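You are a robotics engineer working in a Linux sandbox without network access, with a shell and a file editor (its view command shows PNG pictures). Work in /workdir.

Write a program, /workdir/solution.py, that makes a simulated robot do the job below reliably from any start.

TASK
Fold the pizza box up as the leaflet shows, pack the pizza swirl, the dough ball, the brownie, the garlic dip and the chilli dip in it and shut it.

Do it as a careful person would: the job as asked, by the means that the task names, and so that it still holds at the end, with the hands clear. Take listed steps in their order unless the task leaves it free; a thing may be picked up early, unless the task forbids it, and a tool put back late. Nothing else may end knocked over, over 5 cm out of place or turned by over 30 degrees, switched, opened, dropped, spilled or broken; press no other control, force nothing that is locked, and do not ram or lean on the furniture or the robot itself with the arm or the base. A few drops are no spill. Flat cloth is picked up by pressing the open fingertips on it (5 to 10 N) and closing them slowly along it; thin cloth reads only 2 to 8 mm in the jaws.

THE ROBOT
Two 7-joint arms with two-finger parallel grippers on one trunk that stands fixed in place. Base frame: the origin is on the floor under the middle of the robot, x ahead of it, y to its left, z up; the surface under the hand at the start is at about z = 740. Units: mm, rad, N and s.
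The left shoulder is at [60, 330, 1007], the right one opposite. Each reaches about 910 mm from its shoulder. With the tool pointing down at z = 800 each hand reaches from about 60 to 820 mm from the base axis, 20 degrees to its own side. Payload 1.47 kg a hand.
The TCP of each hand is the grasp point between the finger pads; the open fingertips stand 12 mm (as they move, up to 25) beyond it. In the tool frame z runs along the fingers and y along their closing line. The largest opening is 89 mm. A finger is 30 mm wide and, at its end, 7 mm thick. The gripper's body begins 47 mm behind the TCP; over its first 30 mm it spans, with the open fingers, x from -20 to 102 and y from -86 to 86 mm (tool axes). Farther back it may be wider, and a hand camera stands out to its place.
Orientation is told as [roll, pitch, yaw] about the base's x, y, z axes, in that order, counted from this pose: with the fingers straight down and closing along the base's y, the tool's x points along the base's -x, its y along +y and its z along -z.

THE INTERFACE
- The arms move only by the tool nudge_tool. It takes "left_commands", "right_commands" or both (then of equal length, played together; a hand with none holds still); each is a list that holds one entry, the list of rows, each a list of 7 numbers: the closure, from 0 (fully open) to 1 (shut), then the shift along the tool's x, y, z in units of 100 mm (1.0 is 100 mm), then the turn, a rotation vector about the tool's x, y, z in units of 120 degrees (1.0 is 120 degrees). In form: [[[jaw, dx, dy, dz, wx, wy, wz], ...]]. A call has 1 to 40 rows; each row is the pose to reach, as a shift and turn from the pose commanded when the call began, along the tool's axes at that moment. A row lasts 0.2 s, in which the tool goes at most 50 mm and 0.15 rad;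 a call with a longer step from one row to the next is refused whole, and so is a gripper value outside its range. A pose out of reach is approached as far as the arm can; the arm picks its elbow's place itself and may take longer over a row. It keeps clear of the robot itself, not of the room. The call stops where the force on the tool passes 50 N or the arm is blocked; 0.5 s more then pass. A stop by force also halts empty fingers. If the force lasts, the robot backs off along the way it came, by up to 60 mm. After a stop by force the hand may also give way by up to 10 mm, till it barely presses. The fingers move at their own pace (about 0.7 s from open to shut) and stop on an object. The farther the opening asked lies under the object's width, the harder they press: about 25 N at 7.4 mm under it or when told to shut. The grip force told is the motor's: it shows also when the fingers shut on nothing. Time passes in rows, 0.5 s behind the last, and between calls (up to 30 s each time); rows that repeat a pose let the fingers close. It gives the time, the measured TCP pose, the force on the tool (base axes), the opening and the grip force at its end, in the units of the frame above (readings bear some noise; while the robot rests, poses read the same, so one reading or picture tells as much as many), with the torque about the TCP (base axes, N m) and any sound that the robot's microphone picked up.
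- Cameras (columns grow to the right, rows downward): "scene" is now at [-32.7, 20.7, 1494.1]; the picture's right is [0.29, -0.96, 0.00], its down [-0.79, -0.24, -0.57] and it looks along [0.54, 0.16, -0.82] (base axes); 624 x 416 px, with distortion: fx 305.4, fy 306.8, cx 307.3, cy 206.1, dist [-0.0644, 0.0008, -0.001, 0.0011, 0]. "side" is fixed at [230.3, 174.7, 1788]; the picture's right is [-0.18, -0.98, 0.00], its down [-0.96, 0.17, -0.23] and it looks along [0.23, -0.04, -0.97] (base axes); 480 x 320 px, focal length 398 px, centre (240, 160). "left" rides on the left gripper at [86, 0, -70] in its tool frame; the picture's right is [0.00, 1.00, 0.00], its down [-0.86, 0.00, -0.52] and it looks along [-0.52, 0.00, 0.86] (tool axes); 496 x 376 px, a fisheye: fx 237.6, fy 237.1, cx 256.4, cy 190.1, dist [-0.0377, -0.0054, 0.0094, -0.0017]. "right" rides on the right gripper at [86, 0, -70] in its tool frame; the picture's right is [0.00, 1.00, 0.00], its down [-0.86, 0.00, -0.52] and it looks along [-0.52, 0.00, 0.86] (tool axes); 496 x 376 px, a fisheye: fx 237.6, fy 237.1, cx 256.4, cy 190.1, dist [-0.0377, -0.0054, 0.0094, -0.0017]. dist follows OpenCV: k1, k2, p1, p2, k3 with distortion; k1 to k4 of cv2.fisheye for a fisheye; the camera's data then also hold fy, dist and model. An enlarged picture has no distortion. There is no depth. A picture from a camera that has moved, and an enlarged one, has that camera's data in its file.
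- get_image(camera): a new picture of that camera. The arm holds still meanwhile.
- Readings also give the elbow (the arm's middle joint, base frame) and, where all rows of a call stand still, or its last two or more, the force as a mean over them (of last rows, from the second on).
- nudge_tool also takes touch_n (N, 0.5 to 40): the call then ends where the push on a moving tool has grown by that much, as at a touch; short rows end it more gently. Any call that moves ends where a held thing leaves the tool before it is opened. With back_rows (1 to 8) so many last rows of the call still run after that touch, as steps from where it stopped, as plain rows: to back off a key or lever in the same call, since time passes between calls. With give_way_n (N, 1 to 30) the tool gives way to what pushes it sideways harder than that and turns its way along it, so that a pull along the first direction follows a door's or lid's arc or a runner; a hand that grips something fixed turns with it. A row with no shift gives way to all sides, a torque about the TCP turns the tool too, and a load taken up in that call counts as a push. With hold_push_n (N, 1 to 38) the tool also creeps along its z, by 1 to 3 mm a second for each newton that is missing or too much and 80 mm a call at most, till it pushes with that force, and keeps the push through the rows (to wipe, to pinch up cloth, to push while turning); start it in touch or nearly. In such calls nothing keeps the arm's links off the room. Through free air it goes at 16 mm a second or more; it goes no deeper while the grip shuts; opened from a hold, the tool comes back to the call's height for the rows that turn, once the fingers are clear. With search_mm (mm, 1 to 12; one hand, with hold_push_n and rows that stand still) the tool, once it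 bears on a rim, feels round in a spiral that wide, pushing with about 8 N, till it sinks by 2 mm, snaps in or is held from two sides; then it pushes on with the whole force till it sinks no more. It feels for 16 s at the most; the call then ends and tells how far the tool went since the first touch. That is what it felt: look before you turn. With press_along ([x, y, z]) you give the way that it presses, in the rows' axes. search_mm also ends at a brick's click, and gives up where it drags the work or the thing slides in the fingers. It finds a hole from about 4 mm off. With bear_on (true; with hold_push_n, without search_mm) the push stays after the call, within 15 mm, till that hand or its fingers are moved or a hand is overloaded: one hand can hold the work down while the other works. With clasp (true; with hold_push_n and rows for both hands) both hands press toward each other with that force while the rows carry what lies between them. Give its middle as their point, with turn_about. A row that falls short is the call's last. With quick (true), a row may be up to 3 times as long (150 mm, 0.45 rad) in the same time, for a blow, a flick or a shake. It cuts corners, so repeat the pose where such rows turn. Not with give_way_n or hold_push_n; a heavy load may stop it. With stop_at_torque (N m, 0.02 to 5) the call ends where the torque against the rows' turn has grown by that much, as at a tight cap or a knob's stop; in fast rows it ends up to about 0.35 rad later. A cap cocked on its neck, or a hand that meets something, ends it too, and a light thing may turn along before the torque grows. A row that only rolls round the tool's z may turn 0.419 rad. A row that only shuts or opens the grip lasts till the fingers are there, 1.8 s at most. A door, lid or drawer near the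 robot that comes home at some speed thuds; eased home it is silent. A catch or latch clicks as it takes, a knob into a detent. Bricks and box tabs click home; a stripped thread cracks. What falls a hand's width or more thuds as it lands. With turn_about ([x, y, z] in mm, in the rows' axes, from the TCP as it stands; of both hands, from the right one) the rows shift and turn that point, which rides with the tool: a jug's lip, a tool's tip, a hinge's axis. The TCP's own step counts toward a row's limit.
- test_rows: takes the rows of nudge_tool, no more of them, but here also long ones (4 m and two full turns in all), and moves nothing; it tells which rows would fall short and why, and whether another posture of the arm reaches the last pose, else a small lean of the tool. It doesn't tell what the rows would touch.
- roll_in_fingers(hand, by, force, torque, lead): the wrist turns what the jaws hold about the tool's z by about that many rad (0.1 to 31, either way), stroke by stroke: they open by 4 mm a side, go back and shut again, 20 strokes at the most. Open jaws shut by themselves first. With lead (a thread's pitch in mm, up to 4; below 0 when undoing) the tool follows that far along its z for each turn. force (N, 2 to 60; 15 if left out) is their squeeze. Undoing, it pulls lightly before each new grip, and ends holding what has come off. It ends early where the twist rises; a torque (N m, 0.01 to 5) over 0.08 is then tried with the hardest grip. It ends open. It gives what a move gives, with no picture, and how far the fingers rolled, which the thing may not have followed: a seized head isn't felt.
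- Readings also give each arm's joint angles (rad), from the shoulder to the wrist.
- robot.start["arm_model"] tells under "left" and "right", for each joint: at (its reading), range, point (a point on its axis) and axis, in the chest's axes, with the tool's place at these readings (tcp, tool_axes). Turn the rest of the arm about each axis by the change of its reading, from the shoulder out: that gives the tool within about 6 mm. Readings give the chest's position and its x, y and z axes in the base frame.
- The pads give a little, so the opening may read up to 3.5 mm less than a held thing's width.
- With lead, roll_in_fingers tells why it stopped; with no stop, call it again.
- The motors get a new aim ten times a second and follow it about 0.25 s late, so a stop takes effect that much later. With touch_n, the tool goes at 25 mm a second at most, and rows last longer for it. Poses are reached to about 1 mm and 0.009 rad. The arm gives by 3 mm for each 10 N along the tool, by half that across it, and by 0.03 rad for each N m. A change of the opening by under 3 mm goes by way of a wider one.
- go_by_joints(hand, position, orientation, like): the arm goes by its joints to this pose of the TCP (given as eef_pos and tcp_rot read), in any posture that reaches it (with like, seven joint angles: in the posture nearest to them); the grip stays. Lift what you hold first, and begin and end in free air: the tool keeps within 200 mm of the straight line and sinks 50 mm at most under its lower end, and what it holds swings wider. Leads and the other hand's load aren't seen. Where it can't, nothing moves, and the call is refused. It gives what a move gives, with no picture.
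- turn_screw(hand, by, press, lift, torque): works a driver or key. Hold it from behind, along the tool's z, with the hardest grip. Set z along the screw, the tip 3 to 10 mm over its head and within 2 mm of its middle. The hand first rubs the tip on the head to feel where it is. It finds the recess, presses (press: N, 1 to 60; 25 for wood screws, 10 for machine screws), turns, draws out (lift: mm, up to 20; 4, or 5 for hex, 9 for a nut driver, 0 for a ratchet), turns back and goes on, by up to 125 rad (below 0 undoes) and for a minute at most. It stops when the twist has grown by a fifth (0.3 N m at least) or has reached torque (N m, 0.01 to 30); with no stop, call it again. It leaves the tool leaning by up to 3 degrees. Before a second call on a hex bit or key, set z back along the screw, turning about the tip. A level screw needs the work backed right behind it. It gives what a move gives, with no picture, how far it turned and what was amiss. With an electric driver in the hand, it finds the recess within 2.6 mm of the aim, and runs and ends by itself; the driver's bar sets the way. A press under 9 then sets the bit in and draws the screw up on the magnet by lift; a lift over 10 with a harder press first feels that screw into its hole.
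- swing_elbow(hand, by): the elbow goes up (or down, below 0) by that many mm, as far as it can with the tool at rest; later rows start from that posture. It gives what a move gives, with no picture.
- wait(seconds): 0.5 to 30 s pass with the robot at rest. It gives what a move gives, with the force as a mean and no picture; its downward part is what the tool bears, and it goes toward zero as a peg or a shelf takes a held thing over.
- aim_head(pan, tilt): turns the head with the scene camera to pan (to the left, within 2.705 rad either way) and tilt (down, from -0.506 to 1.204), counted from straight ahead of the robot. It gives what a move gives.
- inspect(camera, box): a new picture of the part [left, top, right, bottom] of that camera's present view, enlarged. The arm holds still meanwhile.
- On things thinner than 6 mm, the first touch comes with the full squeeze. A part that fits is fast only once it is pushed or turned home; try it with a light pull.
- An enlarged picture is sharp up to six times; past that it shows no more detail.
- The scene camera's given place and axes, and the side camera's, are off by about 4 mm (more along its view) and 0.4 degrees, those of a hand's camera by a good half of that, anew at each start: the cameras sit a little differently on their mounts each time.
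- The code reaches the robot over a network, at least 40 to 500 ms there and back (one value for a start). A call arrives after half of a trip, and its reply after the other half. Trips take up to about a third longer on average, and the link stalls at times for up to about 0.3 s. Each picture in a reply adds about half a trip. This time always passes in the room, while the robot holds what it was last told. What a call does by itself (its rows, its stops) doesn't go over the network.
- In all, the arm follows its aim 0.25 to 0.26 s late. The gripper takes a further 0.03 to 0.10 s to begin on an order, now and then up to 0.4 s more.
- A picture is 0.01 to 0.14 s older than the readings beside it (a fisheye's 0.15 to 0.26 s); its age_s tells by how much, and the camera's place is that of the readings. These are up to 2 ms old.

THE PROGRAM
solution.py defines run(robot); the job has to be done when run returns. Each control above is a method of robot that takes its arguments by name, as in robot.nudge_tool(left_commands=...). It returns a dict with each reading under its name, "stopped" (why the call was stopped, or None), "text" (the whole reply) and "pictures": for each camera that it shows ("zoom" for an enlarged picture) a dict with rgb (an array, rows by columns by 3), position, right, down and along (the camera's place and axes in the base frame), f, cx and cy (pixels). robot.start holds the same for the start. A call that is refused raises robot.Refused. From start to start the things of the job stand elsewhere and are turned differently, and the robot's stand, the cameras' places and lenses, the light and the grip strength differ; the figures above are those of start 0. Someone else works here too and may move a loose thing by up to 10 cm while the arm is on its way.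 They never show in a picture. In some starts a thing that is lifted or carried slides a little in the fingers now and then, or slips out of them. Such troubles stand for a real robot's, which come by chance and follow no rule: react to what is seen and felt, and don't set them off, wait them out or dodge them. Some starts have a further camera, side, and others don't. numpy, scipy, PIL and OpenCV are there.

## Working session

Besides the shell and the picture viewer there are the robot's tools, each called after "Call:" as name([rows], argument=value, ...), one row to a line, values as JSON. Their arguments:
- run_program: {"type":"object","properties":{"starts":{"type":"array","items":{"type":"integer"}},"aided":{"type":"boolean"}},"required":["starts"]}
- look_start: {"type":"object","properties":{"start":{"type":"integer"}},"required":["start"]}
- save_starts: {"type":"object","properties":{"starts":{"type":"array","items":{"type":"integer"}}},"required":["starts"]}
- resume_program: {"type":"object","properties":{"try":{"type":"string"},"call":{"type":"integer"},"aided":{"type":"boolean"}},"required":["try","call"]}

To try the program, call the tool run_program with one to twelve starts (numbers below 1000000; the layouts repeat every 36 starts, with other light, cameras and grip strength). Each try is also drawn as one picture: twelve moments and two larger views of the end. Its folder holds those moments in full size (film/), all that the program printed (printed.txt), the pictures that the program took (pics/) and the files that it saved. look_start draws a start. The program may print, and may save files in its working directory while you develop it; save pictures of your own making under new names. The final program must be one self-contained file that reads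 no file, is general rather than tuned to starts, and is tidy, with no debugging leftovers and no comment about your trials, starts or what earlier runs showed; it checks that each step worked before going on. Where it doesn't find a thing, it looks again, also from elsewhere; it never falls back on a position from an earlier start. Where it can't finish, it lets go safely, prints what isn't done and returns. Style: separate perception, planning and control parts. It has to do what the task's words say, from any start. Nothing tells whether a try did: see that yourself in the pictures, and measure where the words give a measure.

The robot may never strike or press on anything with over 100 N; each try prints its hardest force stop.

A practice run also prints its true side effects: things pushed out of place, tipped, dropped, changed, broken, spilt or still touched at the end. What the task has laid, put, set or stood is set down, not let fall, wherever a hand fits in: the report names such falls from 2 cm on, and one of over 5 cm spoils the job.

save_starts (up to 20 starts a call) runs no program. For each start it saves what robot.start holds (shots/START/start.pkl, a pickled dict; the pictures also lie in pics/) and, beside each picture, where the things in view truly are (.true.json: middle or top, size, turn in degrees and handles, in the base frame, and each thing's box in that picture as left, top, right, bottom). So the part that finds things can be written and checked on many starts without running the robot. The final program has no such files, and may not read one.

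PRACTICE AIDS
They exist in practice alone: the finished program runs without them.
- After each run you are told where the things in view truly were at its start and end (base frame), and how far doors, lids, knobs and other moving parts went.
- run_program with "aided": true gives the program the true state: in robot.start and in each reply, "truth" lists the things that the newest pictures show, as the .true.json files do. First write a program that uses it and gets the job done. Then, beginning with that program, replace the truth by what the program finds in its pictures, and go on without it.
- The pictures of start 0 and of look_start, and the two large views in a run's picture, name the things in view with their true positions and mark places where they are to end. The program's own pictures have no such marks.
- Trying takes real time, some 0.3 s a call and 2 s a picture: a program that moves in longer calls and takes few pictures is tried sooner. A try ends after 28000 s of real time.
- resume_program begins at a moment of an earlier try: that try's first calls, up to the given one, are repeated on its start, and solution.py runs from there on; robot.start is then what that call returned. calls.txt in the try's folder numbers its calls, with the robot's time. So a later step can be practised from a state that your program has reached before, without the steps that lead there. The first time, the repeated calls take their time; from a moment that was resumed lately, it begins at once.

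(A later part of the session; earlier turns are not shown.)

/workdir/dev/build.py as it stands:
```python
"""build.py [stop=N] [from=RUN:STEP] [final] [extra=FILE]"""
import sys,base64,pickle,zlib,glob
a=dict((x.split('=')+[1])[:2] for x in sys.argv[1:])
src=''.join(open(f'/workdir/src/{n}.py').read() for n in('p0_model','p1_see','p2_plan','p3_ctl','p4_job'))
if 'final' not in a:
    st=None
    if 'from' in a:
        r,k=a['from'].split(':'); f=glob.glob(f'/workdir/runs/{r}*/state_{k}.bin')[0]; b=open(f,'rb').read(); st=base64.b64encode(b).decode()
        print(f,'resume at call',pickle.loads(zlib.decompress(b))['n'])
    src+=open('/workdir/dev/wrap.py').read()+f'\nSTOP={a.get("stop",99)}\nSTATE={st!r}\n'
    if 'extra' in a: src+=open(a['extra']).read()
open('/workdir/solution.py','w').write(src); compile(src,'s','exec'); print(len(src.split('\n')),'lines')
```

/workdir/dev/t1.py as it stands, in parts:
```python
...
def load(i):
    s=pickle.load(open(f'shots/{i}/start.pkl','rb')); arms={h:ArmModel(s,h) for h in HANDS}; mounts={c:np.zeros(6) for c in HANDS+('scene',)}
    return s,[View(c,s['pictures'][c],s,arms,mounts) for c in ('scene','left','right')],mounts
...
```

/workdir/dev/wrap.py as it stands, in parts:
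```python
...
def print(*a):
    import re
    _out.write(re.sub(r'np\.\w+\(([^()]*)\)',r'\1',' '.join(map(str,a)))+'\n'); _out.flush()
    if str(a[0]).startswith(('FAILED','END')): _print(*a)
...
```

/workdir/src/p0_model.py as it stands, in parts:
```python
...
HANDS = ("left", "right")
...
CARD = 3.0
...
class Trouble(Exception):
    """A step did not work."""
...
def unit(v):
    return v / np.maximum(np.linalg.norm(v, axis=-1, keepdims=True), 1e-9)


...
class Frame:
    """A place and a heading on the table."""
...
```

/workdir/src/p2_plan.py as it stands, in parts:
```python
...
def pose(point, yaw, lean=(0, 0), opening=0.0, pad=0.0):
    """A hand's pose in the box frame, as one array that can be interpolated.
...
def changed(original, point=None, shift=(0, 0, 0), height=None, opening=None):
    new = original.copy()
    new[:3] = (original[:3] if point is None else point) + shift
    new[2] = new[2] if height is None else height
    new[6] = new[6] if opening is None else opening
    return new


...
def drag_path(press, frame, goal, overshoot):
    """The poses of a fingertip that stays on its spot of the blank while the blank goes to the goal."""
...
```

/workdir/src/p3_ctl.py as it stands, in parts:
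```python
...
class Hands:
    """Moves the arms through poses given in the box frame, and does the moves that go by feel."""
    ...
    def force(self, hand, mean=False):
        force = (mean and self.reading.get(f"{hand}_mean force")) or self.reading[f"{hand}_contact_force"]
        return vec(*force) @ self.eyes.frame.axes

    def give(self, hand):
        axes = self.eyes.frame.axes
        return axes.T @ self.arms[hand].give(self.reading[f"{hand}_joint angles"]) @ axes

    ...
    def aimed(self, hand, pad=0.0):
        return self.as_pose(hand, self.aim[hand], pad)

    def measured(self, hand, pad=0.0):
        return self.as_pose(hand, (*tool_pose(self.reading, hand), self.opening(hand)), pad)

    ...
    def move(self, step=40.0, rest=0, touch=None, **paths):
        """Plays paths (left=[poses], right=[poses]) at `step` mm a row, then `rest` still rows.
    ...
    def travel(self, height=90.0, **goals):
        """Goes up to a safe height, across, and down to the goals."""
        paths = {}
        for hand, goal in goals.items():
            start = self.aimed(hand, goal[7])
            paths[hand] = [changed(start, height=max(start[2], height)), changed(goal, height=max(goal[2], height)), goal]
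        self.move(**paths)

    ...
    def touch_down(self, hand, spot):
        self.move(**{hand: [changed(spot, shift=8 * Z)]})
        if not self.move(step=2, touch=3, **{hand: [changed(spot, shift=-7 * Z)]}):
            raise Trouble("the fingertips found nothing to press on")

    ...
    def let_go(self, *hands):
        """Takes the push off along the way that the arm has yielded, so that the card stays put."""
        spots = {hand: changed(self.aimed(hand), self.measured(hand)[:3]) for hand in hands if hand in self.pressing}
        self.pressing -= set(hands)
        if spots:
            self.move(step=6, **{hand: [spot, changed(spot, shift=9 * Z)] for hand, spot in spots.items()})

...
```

```bash
cd /workdir/runs; ls 051_start3; cat 051_start3/out.txt; tail -12 051_start3/calls.txt | cut -c1-300; for s in 12 17 18 24 31 34; do echo "== $s"; grep -A1 -E 'slide_box>drag \|' 051_start$s/calls_log.txt | cut -c1-200; grep -E 'look#' 051_start$s/out.txt | head -4 | cut -c1-120; done
```

```text
calls.txt
calls_log.txt
film
film.png
looks.pkl
out.txt
pics
printed.txt
solution.py
state_0.bin
state_1.bin
== 0 find the blank (call 0, t=0, real 0)
== 1 slide the blank to where the tray can be folded (call 16, t=16, real 63)
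  look#19 t=16 [368.2 183.7   4. ] moved [-0.1 -0.3 -0. ] err [ 0.2 -0.3 -0. ] tilt 0 
  look#30 t=41 [376.6 177.5  -0.7] moved [-7.4  1.5  5.3] err [-0.4 -0.5  0.3] tilt 0 
FAILED call 36 Trouble('stopped in row 6 (left hand): the force on the tool passed its limit at 50 N (the readings are from after the stop); the commanded pose is now the measured one') @ <lambda>:1155 > slide_box:1217 > drag:1082 > move:1007 
29 41.6 s get_image
30 41.8 s get_image
31 44.1 s nudge_tool
32 44.9 s nudge_tool
33 46.7 s nudge_tool
34 47.5 s nudge_tool
35 49.4 s nudge_tool
36 51.1 s nudge_tool
37 51.2 s get_image
38 51.4 s get_image
39 51.5 s get_image
40 52.8 s nudge_tool
== 12
25 t=43 slide_box>drag | L n36 [  3.6 -17.7   3.3] y-128 l[-13.   9.] w0.2 F[ 0.6  2.1 10.2] | R n36 [ 201.1 -174.3    3. ] y-128 l[ 6. -5.] w0.1 F[-4.2 -5.6 13.4] 
26 t=44 slide_box>drag>let_go | L n4 [  3.9 -16.6  12.5] y-128 l[-12.   9.] w0.2 F[0.  0.  0.5] | R n4 [ 201.6 -174.2   12.7] y-128 l[ 6. -5.] w0.1 F[-0.3  1.4 -0.1] 
--
37 t=61 slide_box>drag | L n20 [-16.1   3.9   3.3] y-158 l[-6. 14.] w0.2 F[ 3.1  2.2 10.6] | R n20 [  78.8 -230.4    2.9] y-157 l[ 3. -7.] w0.1 F[-6.8 -2.7 12.9] 
38 t=62 slide_box>drag>let_go | L n4 [-16.5   3.4  12.9] y-158 l[-6. 14.] w0.2 F[-0.6  0.8 -0.3] | R n4 [  79.6 -231.    12.8] y-158 l[ 3. -7.] w0.1 F[0.2 0.5 0.5] 
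--
49 t=77 slide_box>drag | L n12 [-12.9  10.2   3.4] y-169 l[-4. 15.] w0.2 F[ 4.2  1.1 11.1] | R n12 [  35.  -237.1    3.1] y-169 l[ 2. -8.] w0.1 F[-7.1 -2.5 14.1] 
50 t=78 slide_box>drag>let_go | L n4 [-12.3  11.   13.7] y-169 l[-3. 15.] w0.2 F[ 0.7 -0.1  0. ] | R n4 [  36.  -238.3   11.6] y-169 l[ 2. -8.] w0.1 F[ 0.2 -0.4 -0.3] 
--
194 t=390 slide_box>drag | L n13 [56.2 34.4  3.2] y-202 l[ 6. 14.] w0.0 F[-6.4  1.1 12.1] | R n13 [ -34.7 -200.6    3.1] y-202 l[-4. -8.] w0.1 F[ 3.5 -3.4 11.8] Fs=89 Ns=89 Ffe=90 Nfe=90 Fbe=89 Nbe=90
195 t=391 slide_box>drag>let_go | L n4 [55.9 34.2 12.2] y-202 l[ 5. 14.] w0.0 F[-0.4  0.6 -0.2] | R n4 [ -34.2 -199.7   13.2] y-202 l[-3. -8.] w0.1 F[-0.7 -0.3 -0.4] Fs=89 Ns=89 Ffe=90 Nfe=90 Fbe=89 N
--
205 t=403 slide_box>drag | L n12 [16.8 14.2  3.3] y-187 l[ 2. 15.] w0.0 F[-5.5  1.6 12.5] | R n12 [ -14.8 -236.8    3. ] y-188 l[-2. -8.] w0.1 F[ 4.9 -0.7  9.2] Fs=89 Ns=89 Ffe=90 Nfe=90 Fbe=89 Nbe=90
206 t=404 slide_box>drag>let_go | L n4 [17.2 13.9 12.4] y-187 l[ 2. 15.] w0.0 F[ 1.5  0.4 -0.5] | R n4 [ -15.  -235.8   12.5] y-187 l[-1. -8.] w0.1 F[0.5 0.3 0.3] Fs=89 Ns=89 Ffe=90 Nfe=90 Fbe=89 Nbe=
--
216 t=417 slide_box>drag | L n12 [ 7.2 11.1  3.2] y-183 l[ 1. 15.] w0.0 F[-6.6  0.5 12.5] | R n12 [  -4.  -240.7    3.2] y-184 l[-2. -9.] w0.1 F[ 5.8 -2.  12.9] Fs=89 Ns=89 Ffe=90 Nfe=90 Fbe=89 Nbe=90
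217 t=418 slide_box>drag>let_go | L n5 [ 7.7 11.  13.2] y-183 l[ 1. 15.] w0.0 F[0.3 0.3 0.7] | R n5 [  -3.7 -241.2   12.4] y-183 l[-1. -8.] w0.1 F[ 0.   0.4 -1. ] Fs=89 Ns=89 Ffe=90 Nfe=90 Fbe=89 Nbe=
  look#19 t=16 [508.7 205.8 -36.1] moved [-0.1 -0.3  0. ] err [-0.3 -1.2 -0.1] tilt 0 
  look#31 t=45 [514.7 186.7 -10.4] moved [ 10.7   2.7 -19.4] err [-0.3 -0.3 -0.4] tilt 0 
  look#43 t=64 [512.9 184.1  -0.8] moved [ 8.9  0.1 -9.8] err [-0.1  0.1  0.2] tilt 0 
  look#54 t=80 [509.9 184.5   4. ] moved [ 5.9  0.5 -5. ] err [-0.1 -0.5  0. ] tilt 0 
== 17
25 t=42 slide_box>drag | L n12 [ 51.6 -16.9   3.1] y-201 l[ 6. 14.] w0.0 F[-7.   5.1 16.1] | R n12 [ -33.4 -254.8    3.2] y-201 l[-4. -8.] w0.0 F[ 3.8 -2.1 11.3] 
26 t=44 slide_box>drag>let_go | L n4 [ 49.7 -16.1  11.2] y-201 l[ 5. 14.] w0.0 F[ 0.3 -0.8  0.8] | R n4 [ -33.2 -254.2   11.8] y-201 l[-3. -7.] w0.0 F[-0.8 -0.4 -0.5] 
--
36 t=57 slide_box>drag | L n12 [25.5  7.5  3.3] y-189 l[ 3. 15.] w0.0 F[-5.   2.  11.6] | R n12 [ -13.6 -242.6    3.2] y-189 l[-2. -8.] w0.0 F[ 4.8 -1.6  9.8] 
37 t=59 slide_box>drag>let_go | L n4 [26.2  7.4 13.9] y-189 l[ 2. 15.] w0.0 F[0.2 0.2 0.5] | R n4 [ -11.9 -241.9   12.8] y-189 l[-2. -8.] w0.0 F[ 0.4  0.1 -0.3] 
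--
47 t=72 slide_box>drag | L n12 [11.   8.9  3.4] y-184 l[ 1. 15.] w0.0 F[-6.6  1.9 14.1] | R n12 [  -5.7 -242.1    3.1] y-185 l[-2. -8.] w0.0 F[ 4.2 -1.4 11.7] 
48 t=74 slide_box>drag>let_go | L n4 [11.5  8.4 12.4] y-184 l[ 1. 15.] w0.0 F[ 0.2  0.1 -0.1] | R n4 [  -5.7 -244.3   11.9] y-184 l[-1. -8.] w0.0 F[ 0.3 -0.2  0. ] 
  look#19 t=18 [371.3 188.7  15. ] moved [-0.  -0.2 -0. ] err [ 0.3 -0.3  0. ] tilt 0 
  look#30 t=45 [398.9 178.3   4.8] moved [-21.1   2.3   7.8] err [-0.1 -0.7 -0.2] tilt 0 
  look#41 t=60 [408.4 177.2   0.9] moved [-11.6   1.2   3.9] err [ 0.4 -0.8 -0.1] tilt 0 
  look#52 t=75 [412.5 176.   -0.7] moved [-7.5 -0.   2.3] err [ 0.5 -1.   0.3] tilt 0 
== 18
25 t=37 slide_box>drag | L n13 [39.1 48.6  3.2] y-179 l[-0. 15.] w0.0 F[-4.1 -2.4 10.8] | R n13 [  46.2 -203.5    2.9] y-179 l[-0. -8.] w0.0 F[-3.1 -4.4 13.2] 
26 t=39 slide_box>drag>let_go | L n4 [38.8 48.2 12. ] y-178 l[-0. 15.] w0.0 F[0.6 0.  0.8] | R n4 [  46.4 -203.    11.8] y-178 l[ 0. -8.] w0.0 F[-0.6  0.1 -0.5] 
  look#19 t=16 [477.5 170.5   7.7] moved [-0.1 -0.3 -0. ] err [ 0.5  0.5 -0.3] tilt 0 
  look#30 t=40 [506.3 202.4   8.9] moved [-1.7 -5.6 -0.1] err [ 0.3  0.4 -0.1] tilt 0 
  look#39 t=58 [506.5 202.6   8.8] moved [ 0.3  0.1 -0. ] err [ 1.5  0.6 -0.2] tilt 0 
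  look#58 t=96 [504.  202.5   9. ] moved [-2.5 -0.1  0.1] err [ 1.   0.5 -0. ] tilt 0 Fs=90 Ffe=-28 Fbe=-28
== 24
25 t=43 slide_box>drag | L n20 [17.2  4.   3.2] y-167 l[-4. 15.] w0.0 F[ 0.1  1.7 10.7] | R n20 [  70.  -243.5    2.7] y-167 l[ 2. -8.] w0.1 F[-7.2 -2.1 16.8] 
26 t=45 slide_box>drag>let_go | L n4 [17.5  5.8 12.9] y-167 l[-4. 15.] w0.0 F[ 0.4 -0.2  0. ] | R n4 [  67.9 -244.    11.3] y-167 l[ 2. -8.] w0.1 F[0.4 0.2 0.1] 
--
36 t=59 slide_box>drag | L n12 [-6.6  9.3  3.5] y-175 l[-2. 15.] w0.0 F[ 3.6  1.9 10.1] | R n12 [  14.5 -239.5    2.8] y-175 l[ 1. -8.] w0.1 F[-7.1 -2.3 14.8] 
37 t=60 slide_box>drag>let_go | L n4 [-6.8  8.6 14.2] y-174 l[-2. 15.] w0.0 F[ 0.6  0.3 -0.3] | R n4 [  12.9 -239.1   10.5] y-175 l[ 1. -8.] w0.1 F[0.4 0.5 0.3] 
--
185 t=392 slide_box>drag | L n13 [27.4 13.   3.3] y-197 l[ 4. 15.] w0.0 F[-4.4  1.9 11.4] | R n13 [ -43.8 -232.     3.1] y-197 l[-3. -8.] w0.0 F[ 5.5 -3.  11.7] Fs=89 Ns=89 Ffe=90 Nfe=90 Fbe=93 Nbe=90
186 t=393 slide_box>drag>let_go | L n5 [27.4 14.6 12.8] y-197 l[ 4. 15.] w0.0 F[-0.3 -0.4 -0.2] | R n5 [ -44.  -232.9   12.6] y-197 l[-2. -8.] w0.0 F[ 0.3 -0.   0.5] Fs=89 Ns=89 Ffe=90 Nfe=90 Fbe=93 N
--
196 t=407 slide_box>drag | L n12 [15.7 10.7  3.2] y-189 l[ 2. 15.] w0.0 F[-6.5  3.  15. ] | R n12 [ -21.6 -239.4    3. ] y-190 l[-2. -8.] w0.0 F[ 6.5 -1.4 11.9] Fs=89 Ns=89 Ffe=90 Nfe=90 Fbe=93 Nbe=90
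197 t=409 slide_box>drag>let_go | L n5 [16.4 11.8 12.3] y-189 l[ 2. 15.] w0.0 F[ 0.4 -0.3  0.2] | R n5 [ -20.7 -238.9   11.7] y-189 l[-1. -8.] w0.0 F[-0.7  0.5 -0.7] Fs=89 Ns=89 Ffe=90 Nfe=90 Fbe=93 N
--
207 t=423 slide_box>drag | L n12 [ 6.9 10.8  3.2] y-185 l[ 1. 15.] w0.0 F[-5.5 -0.1 13.4] | R n12 [ -11.4 -240.4    3.1] y-185 l[-2. -8.] w0.0 F[ 6.1  0.2 11.6] Fs=89 Ns=89 Ffe=90 Nfe=90 Fbe=93 Nbe=90
208 t=425 slide_box>drag>let_go | L n5 [ 6.9 11.7 12.1] y-185 l[ 1. 15.] w0.0 F[-0.2  0.1  0.2] | R n5 [ -11.8 -240.1   10.6] y-185 l[-1. -8.] w0.0 F[ 0.2 -0.2  0.3] Fs=89 Ns=89 Ffe=90 Nfe=90 Fbe=93 N
  look#19 t=18 [484.3 167.4  -2.6] moved [-0.2 -0.4  0. ] err [0.3 0.4 0.4] tilt 0 
  look#30 t=46 [503.8 161.1   4.2] moved [ 3.8  1.1 -4.8] err [-0.2  0.1  0.2] tilt 0 
  look#41 t=62 [503.1 160.3   6.3] moved [ 3.1  0.3 -2.7] err [0.1 0.3 0.3] tilt 0 
  look#50 t=82 [503.4 160.2   6.3] moved [ 0.2 -0.1 -0. ] err [0.4 0.2 0.3] tilt 0 
== 31
25 t=46 slide_box>drag | L n11 [ 6.8 18.3  3.2] y-176 l[-1. 15.] w0.0 F[-1.2 -1.5 13.3] | R n11 [  26.9 -232.2    2.8] y-175 l[ 1. -8.] w0.0 F[-6.2 -1.6 13.5] k3=2
26 t=48 slide_box>drag>let_go | L n3 [ 7.  19.5 12. ] y-175 l[-1. 15.] w0.0 F[-0.2 -0.3  0.8] | R n3 [  27.9 -232.2   11.1] y-175 l[ 1. -8.] w0.0 F[-0.3 -0.1 -0.4] k3=2
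  look#19 t=21 [373.3 209.6  -1.1] moved [-0.2 -0.4  0. ] err [-0.7 -0.4 -0.1] tilt 0 
  look#30 t=49 [379.9 214.4   1.6] moved [-0.1 -1.6 -1.4] err [-1.1 -0.6 -0.4] tilt 0 k3=2
  look#39 t=71 [380.1 214.7   1.6] moved [ 0.1  0.3 -0. ] err [ 0.1 -0.3 -0.4] tilt 0 k3=2
  look#58 t=115 [376.6 215.3   1.8] moved [-3.5  0.6  0.2] err [-0.4  0.3 -0.2] tilt 0 Fs=92 Ffe=-33 Fbe=-33 k3=2
== 34
25 t=39 slide_box>drag | L n20 [-41.2 -47.9   3.2] y-152 l[-8. 13.] w0.1 F[ 2.4  4.2 11.9] | R n20 [  74.2 -271.     2.9] y-152 l[ 4. -8.] w0.1 F[-6.  -1.2 12.3] 
26 t=41 slide_box>drag>let_go | L n4 [-40.5 -49.2  12.2] y-152 l[-7. 13.] w0.1 F[-0.6 -0.2 -0.1] | R n4 [  75.  -272.2   11.5] y-152 l[ 4. -7.] w0.1 F[ 0.4 -0.2  0.5] 
--
36 t=53 slide_box>drag | L n12 [-25.7   1.4   3.5] y-170 l[-4. 15.] w0.1 F[ 4.6  0.6 12.4] | R n12 [  17.9 -246.     2.9] y-170 l[ 2. -8.] w0.1 F[-4.5  1.6  8.8] 
37 t=54 slide_box>drag>let_go | L n4 [-26.5   1.5  12.7] y-170 l[-3. 15.] w0.1 F[ 1.   0.3 -1.3] | R n4 [  19.  -246.    12.4] y-170 l[ 2. -8.] w0.1 F[ 0.  -0.3 -0.3] 
--
47 t=66 slide_box>drag | L n12 [-14.9   8.6   3.3] y-175 l[-2. 15.] w0.1 F[3.6 0.5 9.8] | R n12 [   3.5 -242.3    2.8] y-175 l[ 1. -8.] w0.1 F[-5.7  1.7 12.2] 
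48 t=68 slide_box>drag>let_go | L n4 [-14.1   8.9  13.2] y-175 l[-1. 15.] w0.1 F[ 0.4 -0.3  0.8] | R n4 [   3.5 -243.1   12.8] y-175 l[ 1. -8.] w0.1 F[-0.5 -0.1  0.3] 
--
196 t=386 slide_box>drag | L n20 [-74.   57.1   3.2] y-179 l[-1. 15.] w0.0 F[ 3.6 -2.4 13.7] | R n20 [ -67.4 -195.7    3. ] y-179 l[-0. -8.] w0.0 F[ 4.  -3.9 13.9] Fs=89 Ns=89 Ffe=90 Nfe=90 Fbe=88 Nbe
197 t=387 slide_box>drag>let_go | L n4 [-74.1  58.3  12. ] y-178 l[-0. 15.] w0.0 F[0.1 0.  0.1] | R n4 [ -67.8 -197.7   11.9] y-178 l[ 0. -8.] w0.0 F[-0.1 -0.3  0.3] Fs=89 Ns=89 Ffe=90 Nfe=90 Fbe=88 N
--
207 t=400 slide_box>drag | L n12 [-16.5  11.3   3.1] y-178 l[-1. 15.] w0.0 F[ 3.9 -1.2 11.5] | R n12 [ -10.5 -239.7    3. ] y-179 l[-0. -9.] w0.0 F[ 4.  -0.7 12.7] Fs=89 Ns=89 Ffe=90 Nfe=90 Fbe=88 Nbe
208 t=401 slide_box>drag>let_go | L n4 [-16.2  11.3  12.1] y-178 l[-0. 15.] w0.0 F[ 0.2 -0.5 -0.5] | R n4 [ -11.4 -240.    11.9] y-178 l[ 0. -8.] w0.0 F[0.4 0.1 0.2] Fs=89 Ns=89 Ffe=90 Nfe=90 Fbe=88 N
  look#19 t=16 [550.7 251.4 -24.5] moved [-0.3 -0.3  0. ] err [-1.3 -0.6  0.5] tilt 0 
  look#30 t=42 [522.  224.8  -8.9] moved [22.   4.8 -8.9] err [-1.  -1.2  0.1] tilt 0 
  look#41 t=56 [513.1 221.   -4.2] moved [13.1  1.  -4.2] err [-0.9 -1.  -0.2] tilt 0 
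  look#52 t=69 [510.  219.8  -2.8] moved [10.  -0.2 -2.8] err [-1.  -0.2  0.2] tilt 0 
```

View /workdir/runs/051_start21/film.png

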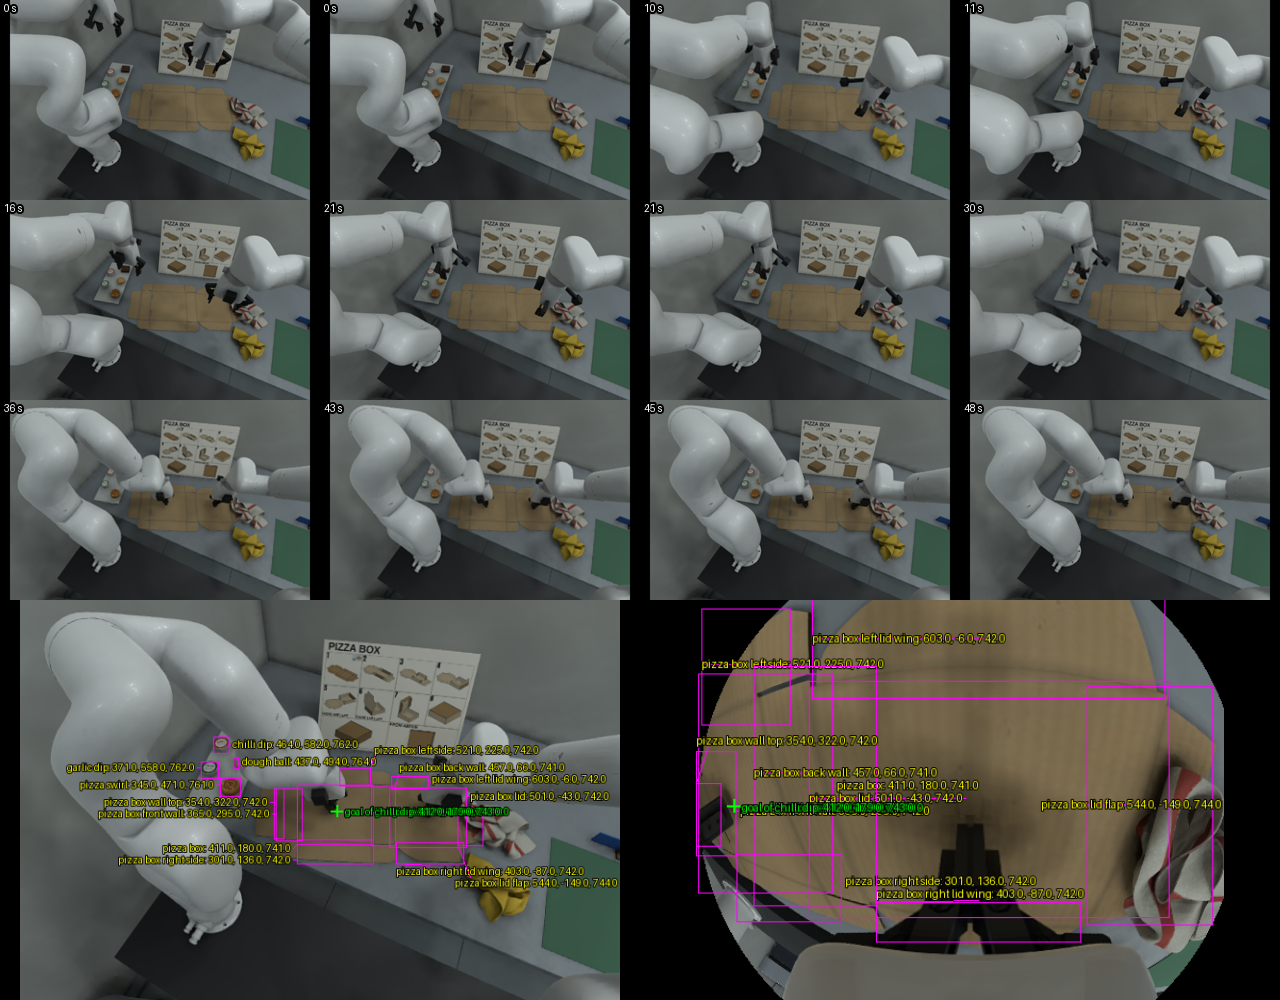

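```bash
cd /workdir; python - <<'E'
import pickle,numpy as np
np.set_printoptions(precision=2,suppress=True,linewidth=200)
for s in (3,6,13,21,27,32,12,17,18,24,31,34):
    L=pickle.load(open(f'runs/051_start{s}/looks.pkl','rb'))
    for l in L[:2]:
        r=l['reading']; print(s,np.array(l['frame']),np.array(r['left_joint angles']),r['left_elbow'],np.array(r['right_joint angles']),r['right_elbow'])
st=pickle.load(open('shots/0/start.pkl','rb')); print(st['arm_model']['left'])
E
```

```text
3 [368.18 183.69   3.97] [ 0.29 -0.55 -0.38  2.52 -0.21  1.14 -1.51] [-39.7, 380.0, 1283.5] [ 0.47 -0.14  0.24  2.21  0.04  1.07  2.26] [61.0, -315.0, 1300.1]
3 [376.57 177.53  -0.67] [ 0.33 -0.24 -0.04  2.64  0.37  0.73 -0.13] [45.0, 336.0, 1305.1] [ 0.56 -0.15  0.13  2.56  0.2   0.64  0.67] [62.0, -321.5, 1303.8]
6 [328.62 256.84  -1.03] [ 0.15 -0.51 -0.35  2.5  -0.18  1.13 -1.65] [-35.9, 362.0, 1286.7] [ 0.58 -0.05  0.2   2.12  0.02  1.08  2.34] [86.0, -300.5, 1301.4]
13 [412.93  50.39 -13.06] [ 0.13 -0.46  0.12  2.49  0.06  1.11 -1.36] [-24.1, 335.5, 1295.5] [-0.07 -0.42  0.46  2.43  0.21  1.11  1.83] [-17.1, -303.7, 1291.5]
21 [411.04 178.78  22.59] [ 0.03 -0.51 -0.14  2.53 -0.07  1.12 -1.62] [-36.0, 340.1, 1288.1] [ 0.47 -0.14  0.24  2.21  0.04  1.07  2.26] [62.5, -312.6, 1303.0]
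27 [467.57 180.53  25.1 ] [ 0.13 -0.31 -0.22  2.36 -0.07  1.08 -1.62] [24.8, 346.1, 1301.5] [0.64 0.01 0.   2.05 0.   1.09 2.21] [102.8, -294.3, 1299.1]
32 [482.31 163.04  -3.01] [ 0.17 -0.26 -0.22  2.32 -0.07  1.07 -1.58] [35.1, 344.2, 1302.1] [ 0.36  0.02  0.24  2.04 -0.    1.09  2.17] [110.5, -299.5, 1296.8]
12 [508.66 205.79 -36.11] [-0.37 -0.15  0.2   2.22  0.04  1.07 -1.76] [72.0, 322.6, 1304.5] [ 0.79  0.17 -0.17  1.85  0.03  1.12  2.18] [136.6, -266.4, 1288.6]
12 [514.68 186.66 -10.42] [-0.09  0.04  0.32  2.36  0.36  0.64  0.22] [123.6, 319.2, 1296.3] [0.34 0.45 0.13 1.76 0.1  0.91 0.12] [221.2, -265.5, 1247.5]
17 [371.28 188.7   15.05] [ 0.09 -0.52 -0.21  2.53 -0.11  1.12 -1.61] [-37.5, 350.4, 1286.8] [ 0.45 -0.13  0.27  2.19  0.04  1.07  2.27] [63.8, -314.0, 1302.1]
17 [398.9  178.34   4.81] [ 0.11 -0.12  0.14  2.52  0.41  0.75 -0.15] [72.1, 319.5, 1304.5] [ 0.54 -0.03  0.07  2.43  0.18  0.66  0.58] [96.6, -301.0, 1302.1]
18 [477.48 170.49   7.72] [-0.15 -0.27  0.07  2.34  0.02  1.07 -1.66] [35.6, 321.8, 1302.6] [ 0.62  0.01 -0.01  2.05  0.    1.09  2.18] [105.5, -297.9, 1299.4]
18 [506.27 202.43   8.9 ] [-0.13  0.07  0.27  2.31  0.36  0.72  0.03] [132.0, 327.2, 1297.9] [0.5  0.42 0.01 1.8  0.17 0.88 0.24] [205.0, -250.0, 1252.5]
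24 [484.28 167.4   -2.6 ] [-0.31 -0.25  0.23  2.31  0.07  1.07 -1.69] [40.6, 310.4, 1300.1] [ 0.63  0.02 -0.04  2.04 -0.01  1.08  2.17] [107.9, -295.6, 1299.1]
24 [503.76 161.08   4.2 ] [-0.2   0.08  0.46  2.33  0.34  0.65  0.18] [135.5, 319.0, 1297.2] [ 0.45  0.33 -0.02  1.94  0.2   0.85  0.11] [192.0, -271.0, 1268.9]
31 [373.3  209.6   -1.05] [ 0.06 -0.5  -0.24  2.51 -0.13  1.12 -1.67] [-35.0, 351.2, 1291.1] [ 0.6  -0.08  0.16  2.14  0.01  1.07  2.32] [78.8, -306.4, 1304.0]
31 [379.93 214.39   1.61] [ 0.06 -0.34  0.1   2.72  0.44  0.74 -0.1 ] [14.0, 328.1, 1299.7] [0.68 0.04 0.02 2.34 0.18 0.68 0.5 ] [108.2, -287.4, 1296.6]
34 [550.73 251.39 -24.46] [-0.7  -0.01  0.53  2.06  0.01  1.08 -1.75] [109.6, 340.7, 1296.9] [ 0.95  0.33 -0.41  1.66  0.14  1.18  2.08] [159.2, -225.7, 1268.8]
34 [522.01 224.85  -8.87] [-0.39  0.05  0.52  2.34  0.35  0.73 -0.07] [125.1, 327.0, 1294.0] [ 0.56  0.29 -0.01  2.    0.18  0.79  0.37] [174.3, -258.5, 1271.8]
{'at': [-0.89588, -1.10113, 0.38781, 2.62812, 0.344, 1.58232, 2.43351], 'range': [[-3.05433, 3.05433], [-2.02458, 2.05949], [-3.05433, 3.05433], [-0.05236, 3.15905], [-3.05433, 3.05433], [-1.65806, 3.10669], [-3.05433, 3.05433]], 'point': [[60.0, 330.0, 0.0], [60.0, 330.0, 0.0], [-103.2, 126.0, 132.6], [-74.0, 130.8, 175.9], [202.3, 333.4, 252.8], [202.3, 333.4, 252.8], [260.0, 382.9, 155.8]], 'axis': [[0.0, 0.0, -1.0], [-0.7808, 0.6248, 0.0], [0.5572, 0.6962, -0.4526], [-0.6159, 0.712, 0.3372], [-0.7589, -0.6511, -0.0113], [-0.6511, 0.759, -0.0001], [0.0, 0.0001, 1.0]], 'slides': [False, False, False, False, False, False, False], 'tcp': [260.0, 382.8, 6.0], 'tool_axes': [[-1.0, -0.0009, 0.0], [-0.0009, 1.0, -0.0001], [0.0, -0.0001, -1.0]]}
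```

```bash
cd /workdir; cat > dev/x1.py <<'E'

def drag(self, holds, goal, force=13):
    frame, paths = self.eyes.frame, {}
    self.travel(**{hand: changed(spot, shift=25 * Z) for hand, spot in holds.items()})
    def show(tag):
        for h in HANDS: print(tag,h,np.round(self.reading[h+'_joint angles'],3).tolist(),self.reading[h+'_elbow'],'F',self.force(h),'m',self.measured(h)[:3],'aim',self.aimed(h)[:3], self.reading[h+'_wrist_torque'])
    show('above')
    for hand, spot in holds.items():
        self.touch_down(hand, spot)
        self.pressing.add(hand); show('touch')
        print(np.round(self.give(hand),3).tolist())
    for hand, spot in holds.items():
        path = drag_path(spot, frame, goal, 1.15)
        push = self.give(hand) @ (force * Z)
        pull = self.give(hand) @ (0.3 * force * unit(path[-1][:3] - spot[:3]))
        paths[hand] = [changed(spot, shift=-push)] * 2 + [changed(p, shift=pull - push) for p in path]
    for i in range(10):
        try: self.move(step=8, **{h:[p[i]] for h,p in paths.items()})
        finally: show('step%d'%i)
    self.let_go(*holds)
    raise Trouble('done')
Hands.drag=drag
E
python dev/build.py from=051_start21:1 stop=2 extra=dev/x1.py
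```

```text
/workdir/runs/051_start21/state_1.bin resume at call 16
1601 lines
```

Call:
resume_program(try="051_start21", call=16, aided=true)

```text
start 21: the program ran to its end; ended at 48 s after 19 calls; force stops 1, the hardest at 50 N; side effects: none; picture: runs/052_start21/film.png
truly, at the start (base frame, mm): pizza box middle [412.0, 179.0, 741.0], turned -158.0 degrees; pizza swirl middle [345.0, 471.0, 761.0], turned 104.0 degrees; pizza box inside top [413.0, 177.0, 743.0], turned -158.0 degrees; dough ball middle [437.0, 494.0, 764.0], turned 144.0 degrees; brownie middle [529.0, 518.0, 760.0], turned 112.0 degrees; garlic dip middle [371.0, 558.0, 762.0], turned -76.0 degrees; chilli dip middle [464.0, 582.0, 762.0], turned -56.0 degrees; pizza box back wall middle [459.0, 65.0, 742.0], turned to 0.0 degrees (shut 90.0, open 0.0); pizza box left back ear middle [568.0, 111.0, 741.0], turned to 0.0 degrees (shut 90.0, open 0.0); pizza box right back ear middle [350.0, 20.0, 741.0], turned to 0.0 degrees (shut 90.0, open 0.0); pizza box lid middle [505.0, -44.0, 742.0], turned to 0.5 degrees (shut 90.0, open 0.0); white serving board middle [427.0, 533.0, 745.0], turned -76.0 degrees; pizza box left side middle [521.0, 224.0, 741.0], turned to 0.0 degrees (shut 90.0, open 0.0); pizza box left lid wing middle [606.0, -6.0, 742.0], turned to -0.0 degrees (shut 90.0, open 0.0); pizza box right side middle [303.0, 134.0, 741.0], turned to 0.0 degrees (shut 90.0, open 0.0); pizza box right lid wing middle [406.0, -89.0, 742.0], turned to -0.0 degrees (shut 90.0, open 0.0)
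truly, at the end (base frame, mm): pizza box middle [412.0, 192.0, 741.0], turned -161.0 degrees; pizza swirl middle [345.0, 471.0, 761.0], turned 104.0 degrees; pizza box inside top [412.0, 190.0, 743.0], turned -161.0 degrees; dough ball middle [437.0, 494.0, 764.0], turned 144.0 degrees; brownie middle [529.0, 518.0, 760.0], turned 112.0 degrees; garlic dip middle [371.0, 558.0, 762.0], turned -76.0 degrees; chilli dip middle [464.0, 582.0, 762.0], turned -56.0 degrees; pizza box lid middle [491.0, -36.0, 742.0], turned to 0.6 degrees (shut 90.0, open 0.0); pizza box right lid wing middle [390.0, -75.0, 743.0], turned to 0.5 degrees (shut 90.0, open 0.0); pizza box front wall middle [372.0, 308.0, 742.0], turned to 0.2 degrees (shut 90.0, open 0.0); pizza box left side middle [524.0, 230.0, 742.0], turned to 1.0 degrees (shut 90.0, open 0.0); pizza box back wall middle [452.0, 75.0, 741.0], turned to -0.0 degrees (shut 90.0, open 0.0); pizza box lid flap middle [528.0, -144.0, 744.0], turned to 1.3 degrees (shut 90.0, open 0.0); pizza box right side middle [300.0, 153.0, 742.0], turned to 0.3 degrees (shut 90.0, open 0.0); pizza box wall top middle [362.0, 336.0, 742.0], turned to -0.0 degrees (shut 90.0, open 0.0); pizza box left lid wing middle [594.0, -4.0, 743.0], turned to 0.7 degrees (shut 90.0, open 0.0)
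truly, parts that move: pizza box back wall turns from 90 (shut) to 0 (open) degrees: 0 at the start, 0 to 0 on the way, -0 at the end; pizza box left back ear turns from 90 (shut) to 0 (open) degrees: 0 at the start, 0 to 0 on the way, 0 at the end; pizza box right back ear turns from 90 (shut) to 0 (open) degrees: 0 at the start, 0 to 0 on the way, 0 at the end; pizza box lid turns from 90 (shut) to 0 (open) degrees: 0.5 at the start, 0 to 0.6 on the way, 0.6 at the end; pizza box left side turns from 90 (shut) to 0 (open) degrees: 0 at the start, 0 to 1 on the way, 1 at the end; pizza box left lid wing turns from 90 (shut) to 0 (open) degrees: -0 at the start, -0 to 0.7 on the way, 0.7 at the end; pizza box right side turns from 90 (shut) to 0 (open) degrees: 0 at the start, 0 to 0.3 on the way, 0.3 at the end; pizza box right lid wing turns from 90 (shut) to 0 (open) degrees: -0 at the start, -0 to 0.5 on the way, 0.5 at the end
FAILED call 31 Trouble('stopped in row 2 (left hand): the force on the tool passed its limit at 50 N (the readings are from after the stop); the commanded pose is now the measured one') @ <lambda>:1155 > slide_box:1217 > drag:1596 > move:1007 Fs=1 k3=1
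```

```bash
cd /workdir; cut -c1-230 runs/052_start21/out.txt; cut -c1-250 runs/052_start21/calls_log.txt | tail -12
```

```text
== 1 slide the blank to where the tray can be folded (call 17, t=21, real 0)
  look#20 t=21 [411.  178.7  22.6] moved [-0.3 -0.2 -0. ] err [-1.  -0.3  0.6] tilt 0 
above left [0.024, -0.035, 0.347, 2.721, 0.656, 0.333, 0.157] [97.9, 309.5, 1301.7] F [0.7 0.  0.1] m [-2.   9.9 29.3] aim [-2.   9.9 29.3] [0.03, 0.03, 0.03]
above right [0.374, 0.433, 0.161, 2.021, 0.119, 0.675, 0.038] [215.4, -260.2, 1250.2] F [0.7 0.3 0.5] m [   1.1 -239.4   29.5] aim [   1.1 -239.4   29.5] [0.01, 0.02, -0.03]
touch left [0.03, 0.073, 0.354, 2.704, 0.735, 0.241, 0.07] [131.2, 308.9, 1296.1] F [-1.  -0.8  0.9] m [ 1.4 10.3  4.1] aim [ 1.9 10.9  3.8] [0.0, 0.03, 0.01]
touch right [0.374, 0.433, 0.161, 2.026, 0.119, 0.674, 0.038] [215.4, -260.2, 1250.2] F [ 0.5  0.7 -0.3] m [   0.1 -239.7   28.9] aim [   1.1 -239.4   29.5] [-0.02, 0.03, 0.0]
[[0.688, 0.006, 0.236], [0.006, 0.492, -0.141], [0.236, -0.141, 0.435]]
touch left [0.03, 0.073, 0.354, 2.704, 0.733, 0.241, 0.07] [131.2, 308.9, 1296.1] F [ 1.2 -0.3  0.6] m [ 1.7 10.4  4.1] aim [ 1.9 10.9  3.8] [-0.03, 0.01, -0.02]
touch right [0.377, 0.485, 0.161, 2.03, 0.115, 0.616, 0.033] [225.0, -252.3, 1246.5] F [-0.6  1.   0.8] m [  -0.2 -239.8    4.1] aim [  -0.  -240.7    3.8] [-0.04, 0.01, -0.01]
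[[0.64, -0.091, 0.335], [-0.091, 0.868, 0.046], [0.335, 0.046, 0.632]]
step0 left [0.03, 0.075, 0.363, 2.709, 0.764, 0.223, 0.047] [131.8, 311.2, 1296.5] F [3.7 0.7 9.5] m [ 1.3 10.6  3.6] aim [-3.1 11.8 -2.7] [-0.01, -0.03, -0.03]
step0 right [0.374, 0.48, 0.162, 2.046, 0.115, 0.597, 0.024] [229.3, -256.5, 1245.7] F [ 1.7 -0.8  7.3] m [  -0.8 -239.3    3.8] aim [  -4.4 -240.6   -5.2] [-0.05, 0.01, 0.0]
step1 left [0.031, 0.075, 0.363, 2.71, 0.763, 0.223, 0.049] [128.6, 309.2, 1297.6] F [1.5 0.9 8.3] m [ 0.7 10.6  3.5] aim [-3.1 11.8 -2.7] [0.02, -0.04, 0.02]
step1 right [0.374, 0.478, 0.164, 2.046, 0.115, 0.6, 0.023] [224.5, -258.8, 1245.9] F [-0.1 -0.5  4.9] m [  -2.1 -239.     3.8] aim [  -4.4 -240.6   -5.2] [-0.03, 0.0, 0.05]
step2 left [0.007, 0.073, 0.353, 2.7, 0.754, 0.264, -0.028] [129.5, 306.3, 1295.4] F [-3.9 -0.  11.7] m [ 2.7 15.8  3.5] aim [ 2.  18.6 -2.6] [-0.08, 0.02, 0.06]
step2 right [0.396, 0.447, 0.155, 2.101, 0.126, 0.562, 0.091] [214.3, -253.8, 1248.8] F [ 2.3 -1.6  7.8] m [ -13.  -234.     3.5] aim [ -17.2 -232.6   -6.1] [-0.04, 0.1, 0.02]
step3 left [-0.01, 0.077, 0.34, 2.691, 0.726, 0.291, -0.082] [132.3, 313.9, 1296.4] F [-4.4 -3.5 12.8] m [ 6.5 20.5  3.5] aim [ 5.5 23.8 -2.6] [-0.14, 0.09, 0.07]
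step3 right [0.422, 0.421, 0.148, 2.149, 0.134, 0.531, 0.155] [211.9, -254.0, 1251.3] F [-1.2 -3.6 22. ] m [ -23.  -227.8    3.1] aim [ -27.8 -226.2   -6.1] [-0.12, 0.12, 0.05]
step4 left [-0.028, 0.079, 0.332, 2.684, 0.723, 0.312, -0.161] [132.1, 313.2, 1294.6] F [-3.5 -4.2 10.8] m [ 9.8 25.   3.3] aim [ 9.  28.9 -2.6] [-0.17, 0.11, 0.03]
step4 right [0.449, 0.394, 0.14, 2.189, 0.143, 0.51, 0.227] [198.2, -253.5, 1258.0] F [-0.4 -2.4 13.3] m [ -34.1 -221.     3.6] aim [ -38.3 -219.1   -6.1] [-0.08, 0.01, -0.03]
step5 left [-0.031, 0.077, 0.325, 2.679, 0.703, 0.33, -0.161] [131.8, 316.0, 1294.7] F [ 0.3 -0.8  2. ] m [10.8 26.6  4.2] aim [10.8 26.6  4.2] [-0.01, 0.0, -0.02]
step5 right [0.456, 0.384, 0.14, 2.208, 0.147, 0.494, 0.246] [201.8, -252.3, 1257.9] F [0.  0.5 1.5] m [ -36.7 -218.5    4. ] aim [ -36.7 -218.5    4. ] [0.0, 0.03, 0.01]
FAILED call 31 Trouble('stopped in row 2 (left hand): the force on the tool passed its limit at 50 N (the readings are from after the stop); the commanded pose is now the measured one') @ <lambda>:1155 > slide_box:1217 > drag:1596
      ! stopped in row 5 (left hand): the force on the tool changed by as much as was asked; the commanded pose now lies on the row's line, as far along as the tool got
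24 t=35 slide_box>drag>touch_down | L(still) n0 [ 1.7 10.4  4.1] y-180 l[-0. 15.] w0.0 F[-0.5  0.3  0.8] | R n1 [  -0.3 -239.5   11. ] y-180 l[-0. -8.] w0.1 F[ 0.1 -0.6 -0.4] 
25 t=37 slide_box>drag>touch_down | L(still) n0 [ 1.7 10.4  4.1] y-180 l[-0. 15.] w0.0 F[ 1.2 -0.3  0.6] | R n8 [  -0.2 -239.8    4.1] y-180 l[-0. -8.] w0.1 F[-0.6  1.   0.8] k3=1
      ! stopped in row 5 (right hand): the force on the tool changed by as much as was asked; the commanded pose now lies on the row's line, as far along as the tool got
26 t=38 slide_box>drag | L n2 [ 1.3 10.6  3.6] y-180 l[-1. 15.] w0.0 F[3.7 0.7 9.5] | R n2 [  -0.8 -239.3    3.8] y-180 l[-1. -8.] w0.1 F[ 1.7 -0.8  7.3] k3=3
27 t=40 slide_box>drag | L n1 [ 0.7 10.6  3.5] y-180 l[-1. 15.] w0.0 F[1.5 0.9 8.3] | R n1 [  -2.1 -239.     3.8] y-180 l[-0. -8.] w0.1 F[-0.1 -0.5  4.9] k3=3
28 t=41 slide_box>drag | L n2 [ 2.7 15.8  3.5] y-183 l[ 1. 16.] w0.0 F[-3.9 -0.  11.7] | R n2 [ -13.  -234.     3.5] y-183 l[-1. -8.] w0.1 F[ 2.3 -1.6  7.8] k3=3
29 t=42 slide_box>drag | L n2 [ 6.5 20.5  3.5] y-187 l[ 2. 15.] w0.0 F[-4.4 -3.5 12.8] | R n2 [ -23.  -227.8    3.1] y-186 l[-2. -8.] w0.1 F[-1.2 -3.6 22. ] Fs=1 k3=2
30 t=43 slide_box>drag | L n2 [ 9.8 25.   3.3] y-190 l[ 2. 15.] w0.0 F[-3.5 -4.2 10.8] | R n2 [ -34.1 -221.     3.6] y-190 l[-2. -7.] w0.1 F[-0.4 -2.4 13.3] Fs=1 k3=3
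31 t=44 slide_box>drag | L n2 [10.8 26.6  4.2] y-190 l[ 3. 15.] w0.0 F[ 0.3 -0.8  2. ] | R n2 [ -36.7 -218.5    4. ] y-191 l[-2. -8.] w0.1 F[0.  0.5 1.5] Fs=1 k3=1
      ! stopped in row 2 (left hand): the force on the tool passed its limit at 50 N (the readings are from after the stop); the commanded pose is now the measured one
35 t=48 withdraw>let_go | L n3 [10.6 27.2 12. ] y-190 l[ 3. 15.] w0.0 F[-0.1 -0.5 -0.2] | R n3 [ -36.7 -218.    12.6] y-191 l[-2. -7.] w0.1 F[-0.1 -0.2 -0.2] Fs=1 k3=1
```

```bash
cd /workdir; cat > dev/x1.py <<'E'

def drag(self, holds, goal, force=13):
    frame = self.eyes.frame
    for tag,ll,lr,force,step,op in (('base',(0,15),(0,-8),13,6,0),('slow',(0,15),(0,-8),13,2,0),('light',(0,15),(0,-8),8,6,0),('lean0',(0,3),(0,-15),13,6,0),('leanx',(10,6),(8,-8),13,6,0),('open',(0,15),(0,-8),13,6,10)):
        holds={'left':pose((0,10,CARD),-180,ll,op),'right':pose((0,-230,CARD),-180,lr)}
        self.move(**{hand: [changed(self.aimed(hand),height=25),changed(spot, shift=25 * Z)] for hand, spot in holds.items()})
        for hand, spot in holds.items():
            self.touch_down(hand, spot)
        res=[]
        for k in range(10):
            g=Frame(frame.x-14*(1-k%2),frame.y+14*(1-k%2),frame.yaw-5*(1-k%2))
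            paths={}
            for hand, spot in holds.items():
                end=drag_path(spot, frame, g, 1.0)[-1]
                push = self.give(hand) @ (force * Z)
                paths[hand]=[changed(self.aimed(hand),height=CARD-push[2]),changed(end,shift=-push)]
            try:
                self.move(step=step, rest=1, **paths); res.append('%.0f/%.0f'%(self.force('left')[2],self.force('right')[2]))
            except Trouble as t: res.append('STOP'+str(t)[14:22])
        print(tag,res,np.round(self.reading['left_joint angles'],2).tolist())
    raise Trouble('done')
Hands.drag=drag
E
python dev/build.py from=051_start21:1 stop=2 extra=dev/x1.py
```

```text
/workdir/runs/051_start21/state_1.bin resume at call 16
1601 lines
```

Call:
resume_program(try="051_start21", call=16)

```text
start 21: the program ran to its end; ended at 238 s after 97 calls; force stops 12, the hardest at 50 N; side effects: red towel was pushed out of place; pizza box is still touched; pizza box lid is still touched; pizza box right dust is still touched; pizza box right back ear is still touched; picture: runs/053_start21/film.png
truly, at the start (base frame, mm): pizza box middle [412.0, 179.0, 741.0], turned -158.0 degrees; pizza swirl middle [345.0, 471.0, 761.0], turned 104.0 degrees; pizza box inside top [413.0, 177.0, 743.0], turned -158.0 degrees; dough ball middle [437.0, 494.0, 764.0], turned 144.0 degrees; brownie middle [529.0, 518.0, 760.0], turned 112.0 degrees; garlic dip middle [371.0, 558.0, 762.0], turned -76.0 degrees; chilli dip middle [464.0, 582.0, 762.0], turned -56.0 degrees; pizza box back wall middle [459.0, 65.0, 742.0], turned to 0.0 degrees (shut 90.0, open 0.0); pizza box left back ear middle [568.0, 111.0, 741.0], turned to 0.0 degrees (shut 90.0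, open 0.0); pizza box right back ear middle [350.0, 20.0, 741.0], turned to 0.0 degrees (shut 90.0, open 0.0); pizza box lid middle [505.0, -44.0, 742.0], turned to 0.5 degrees (shut 90.0, open 0.0); white serving board middle [427.0, 533.0, 745.0], turned -76.0 degrees; pizza box left side middle [521.0, 224.0, 741.0], turned to 0.0 degrees (shut 90.0, open 0.0); pizza box left lid wing middle [606.0, -6.0, 742.0], turned to -0.0 degrees (shut 90.0, open 0.0); pizza box right side middle [303.0, 134.0, 741.0], turned to 0.0 degrees (shut 90.0, open 0.0); pizza box right lid wing middle [406.0, -89.0, 742.0], turned to -0.0 degrees (shut 90.0, open 0.0)
truly, at the end (base frame, mm): pizza box middle [478.0, 149.0, 741.0], turned -145.0 degrees; pizza swirl middle [345.0, 471.0, 761.0], turned 104.0 degrees; pizza box inside top [479.0, 147.0, 743.0], turned -145.0 degrees; dough ball middle [437.0, 494.0, 764.0], turned 144.0 degrees; brownie middle [529.0, 518.0, 760.0], turned 112.0 degrees; garlic dip middle [371.0, 558.0, 762.0], turned -76.0 degrees; chilli dip middle [464.0, 582.0, 762.0], turned -56.0 degrees; pizza box right back ear middle [451.0, -19.0, 741.0], turned to -0.0 degrees (shut 90.0, open 0.0); pizza box front wall middle [407.0, 250.0, 742.0], turned to 0.1 degrees (shut 90.0, open 0.0); pizza box wall top middle [390.0, 274.0, 742.0], turned to -0.0 degrees (shut 90.0, open 0.0); pizza box right lid wing middle [529.0, -114.0, 742.0], turned to -0.0 degrees (shut 90.0, open 0.0); pizza box right front ear middle [311.0, 182.0, 742.0], turned to 0.6 degrees (shut 90.0, open 0.0); pizza box back wall middle [548.0, 48.0, 741.0], turned to -0.1 degrees (shut 90.0, open 0.0); pizza box inner wall middle [373.0, 298.0, 742.0], turned to -0.0 degrees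 (shut 90.0, open 0.0); pizza box right side middle [381.0, 81.0, 742.0], turned to 0.0 degrees (shut 90.0, open 0.0); pizza box lid middle [616.0, -49.0, 742.0], turned to 0.2 degrees (shut 90.0, open 0.0)
truly, parts that move: pizza box back wall turns from 90 (shut) to 0 (open) degrees: 0 at the start, -0.1 to 0 on the way, -0.1 at the end; pizza box left back ear turns from 90 (shut) to 0 (open) degrees: 0 at the start, 0 to 0 on the way, 0 at the end; pizza box right back ear turns from 90 (shut) to 0 (open) degrees: 0 at the start, -0.1 to 0.7 on the way, -0 at the end; pizza box lid turns from 90 (shut) to 0 (open) degrees: 0.5 at the start, 0.1 to 0.5 on the way, 0.2 at the end; pizza box left side turns from 90 (shut) to 0 (open) degrees: 0 at the start, 0 to 1.2 on the way, 1.1 at the end; pizza box left lid wing turns from 90 (shut) to 0 (open) degrees: -0 at the start, -0 to 1.4 on the way, 1.4 at the end; pizza box right side turns from 90 (shut) to 0 (open) degrees: 0 at the start, 0 to 0.6 on the way, 0 at the end; pizza box right lid wing turns from 90 (shut) to 0 (open) degrees: -0 at the start, -0.2 to 1 on the way, -0 at the end
FAILED call 110 Trouble('done') @ <lambda>:1155 > slide_box:1217 > drag:1599
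```

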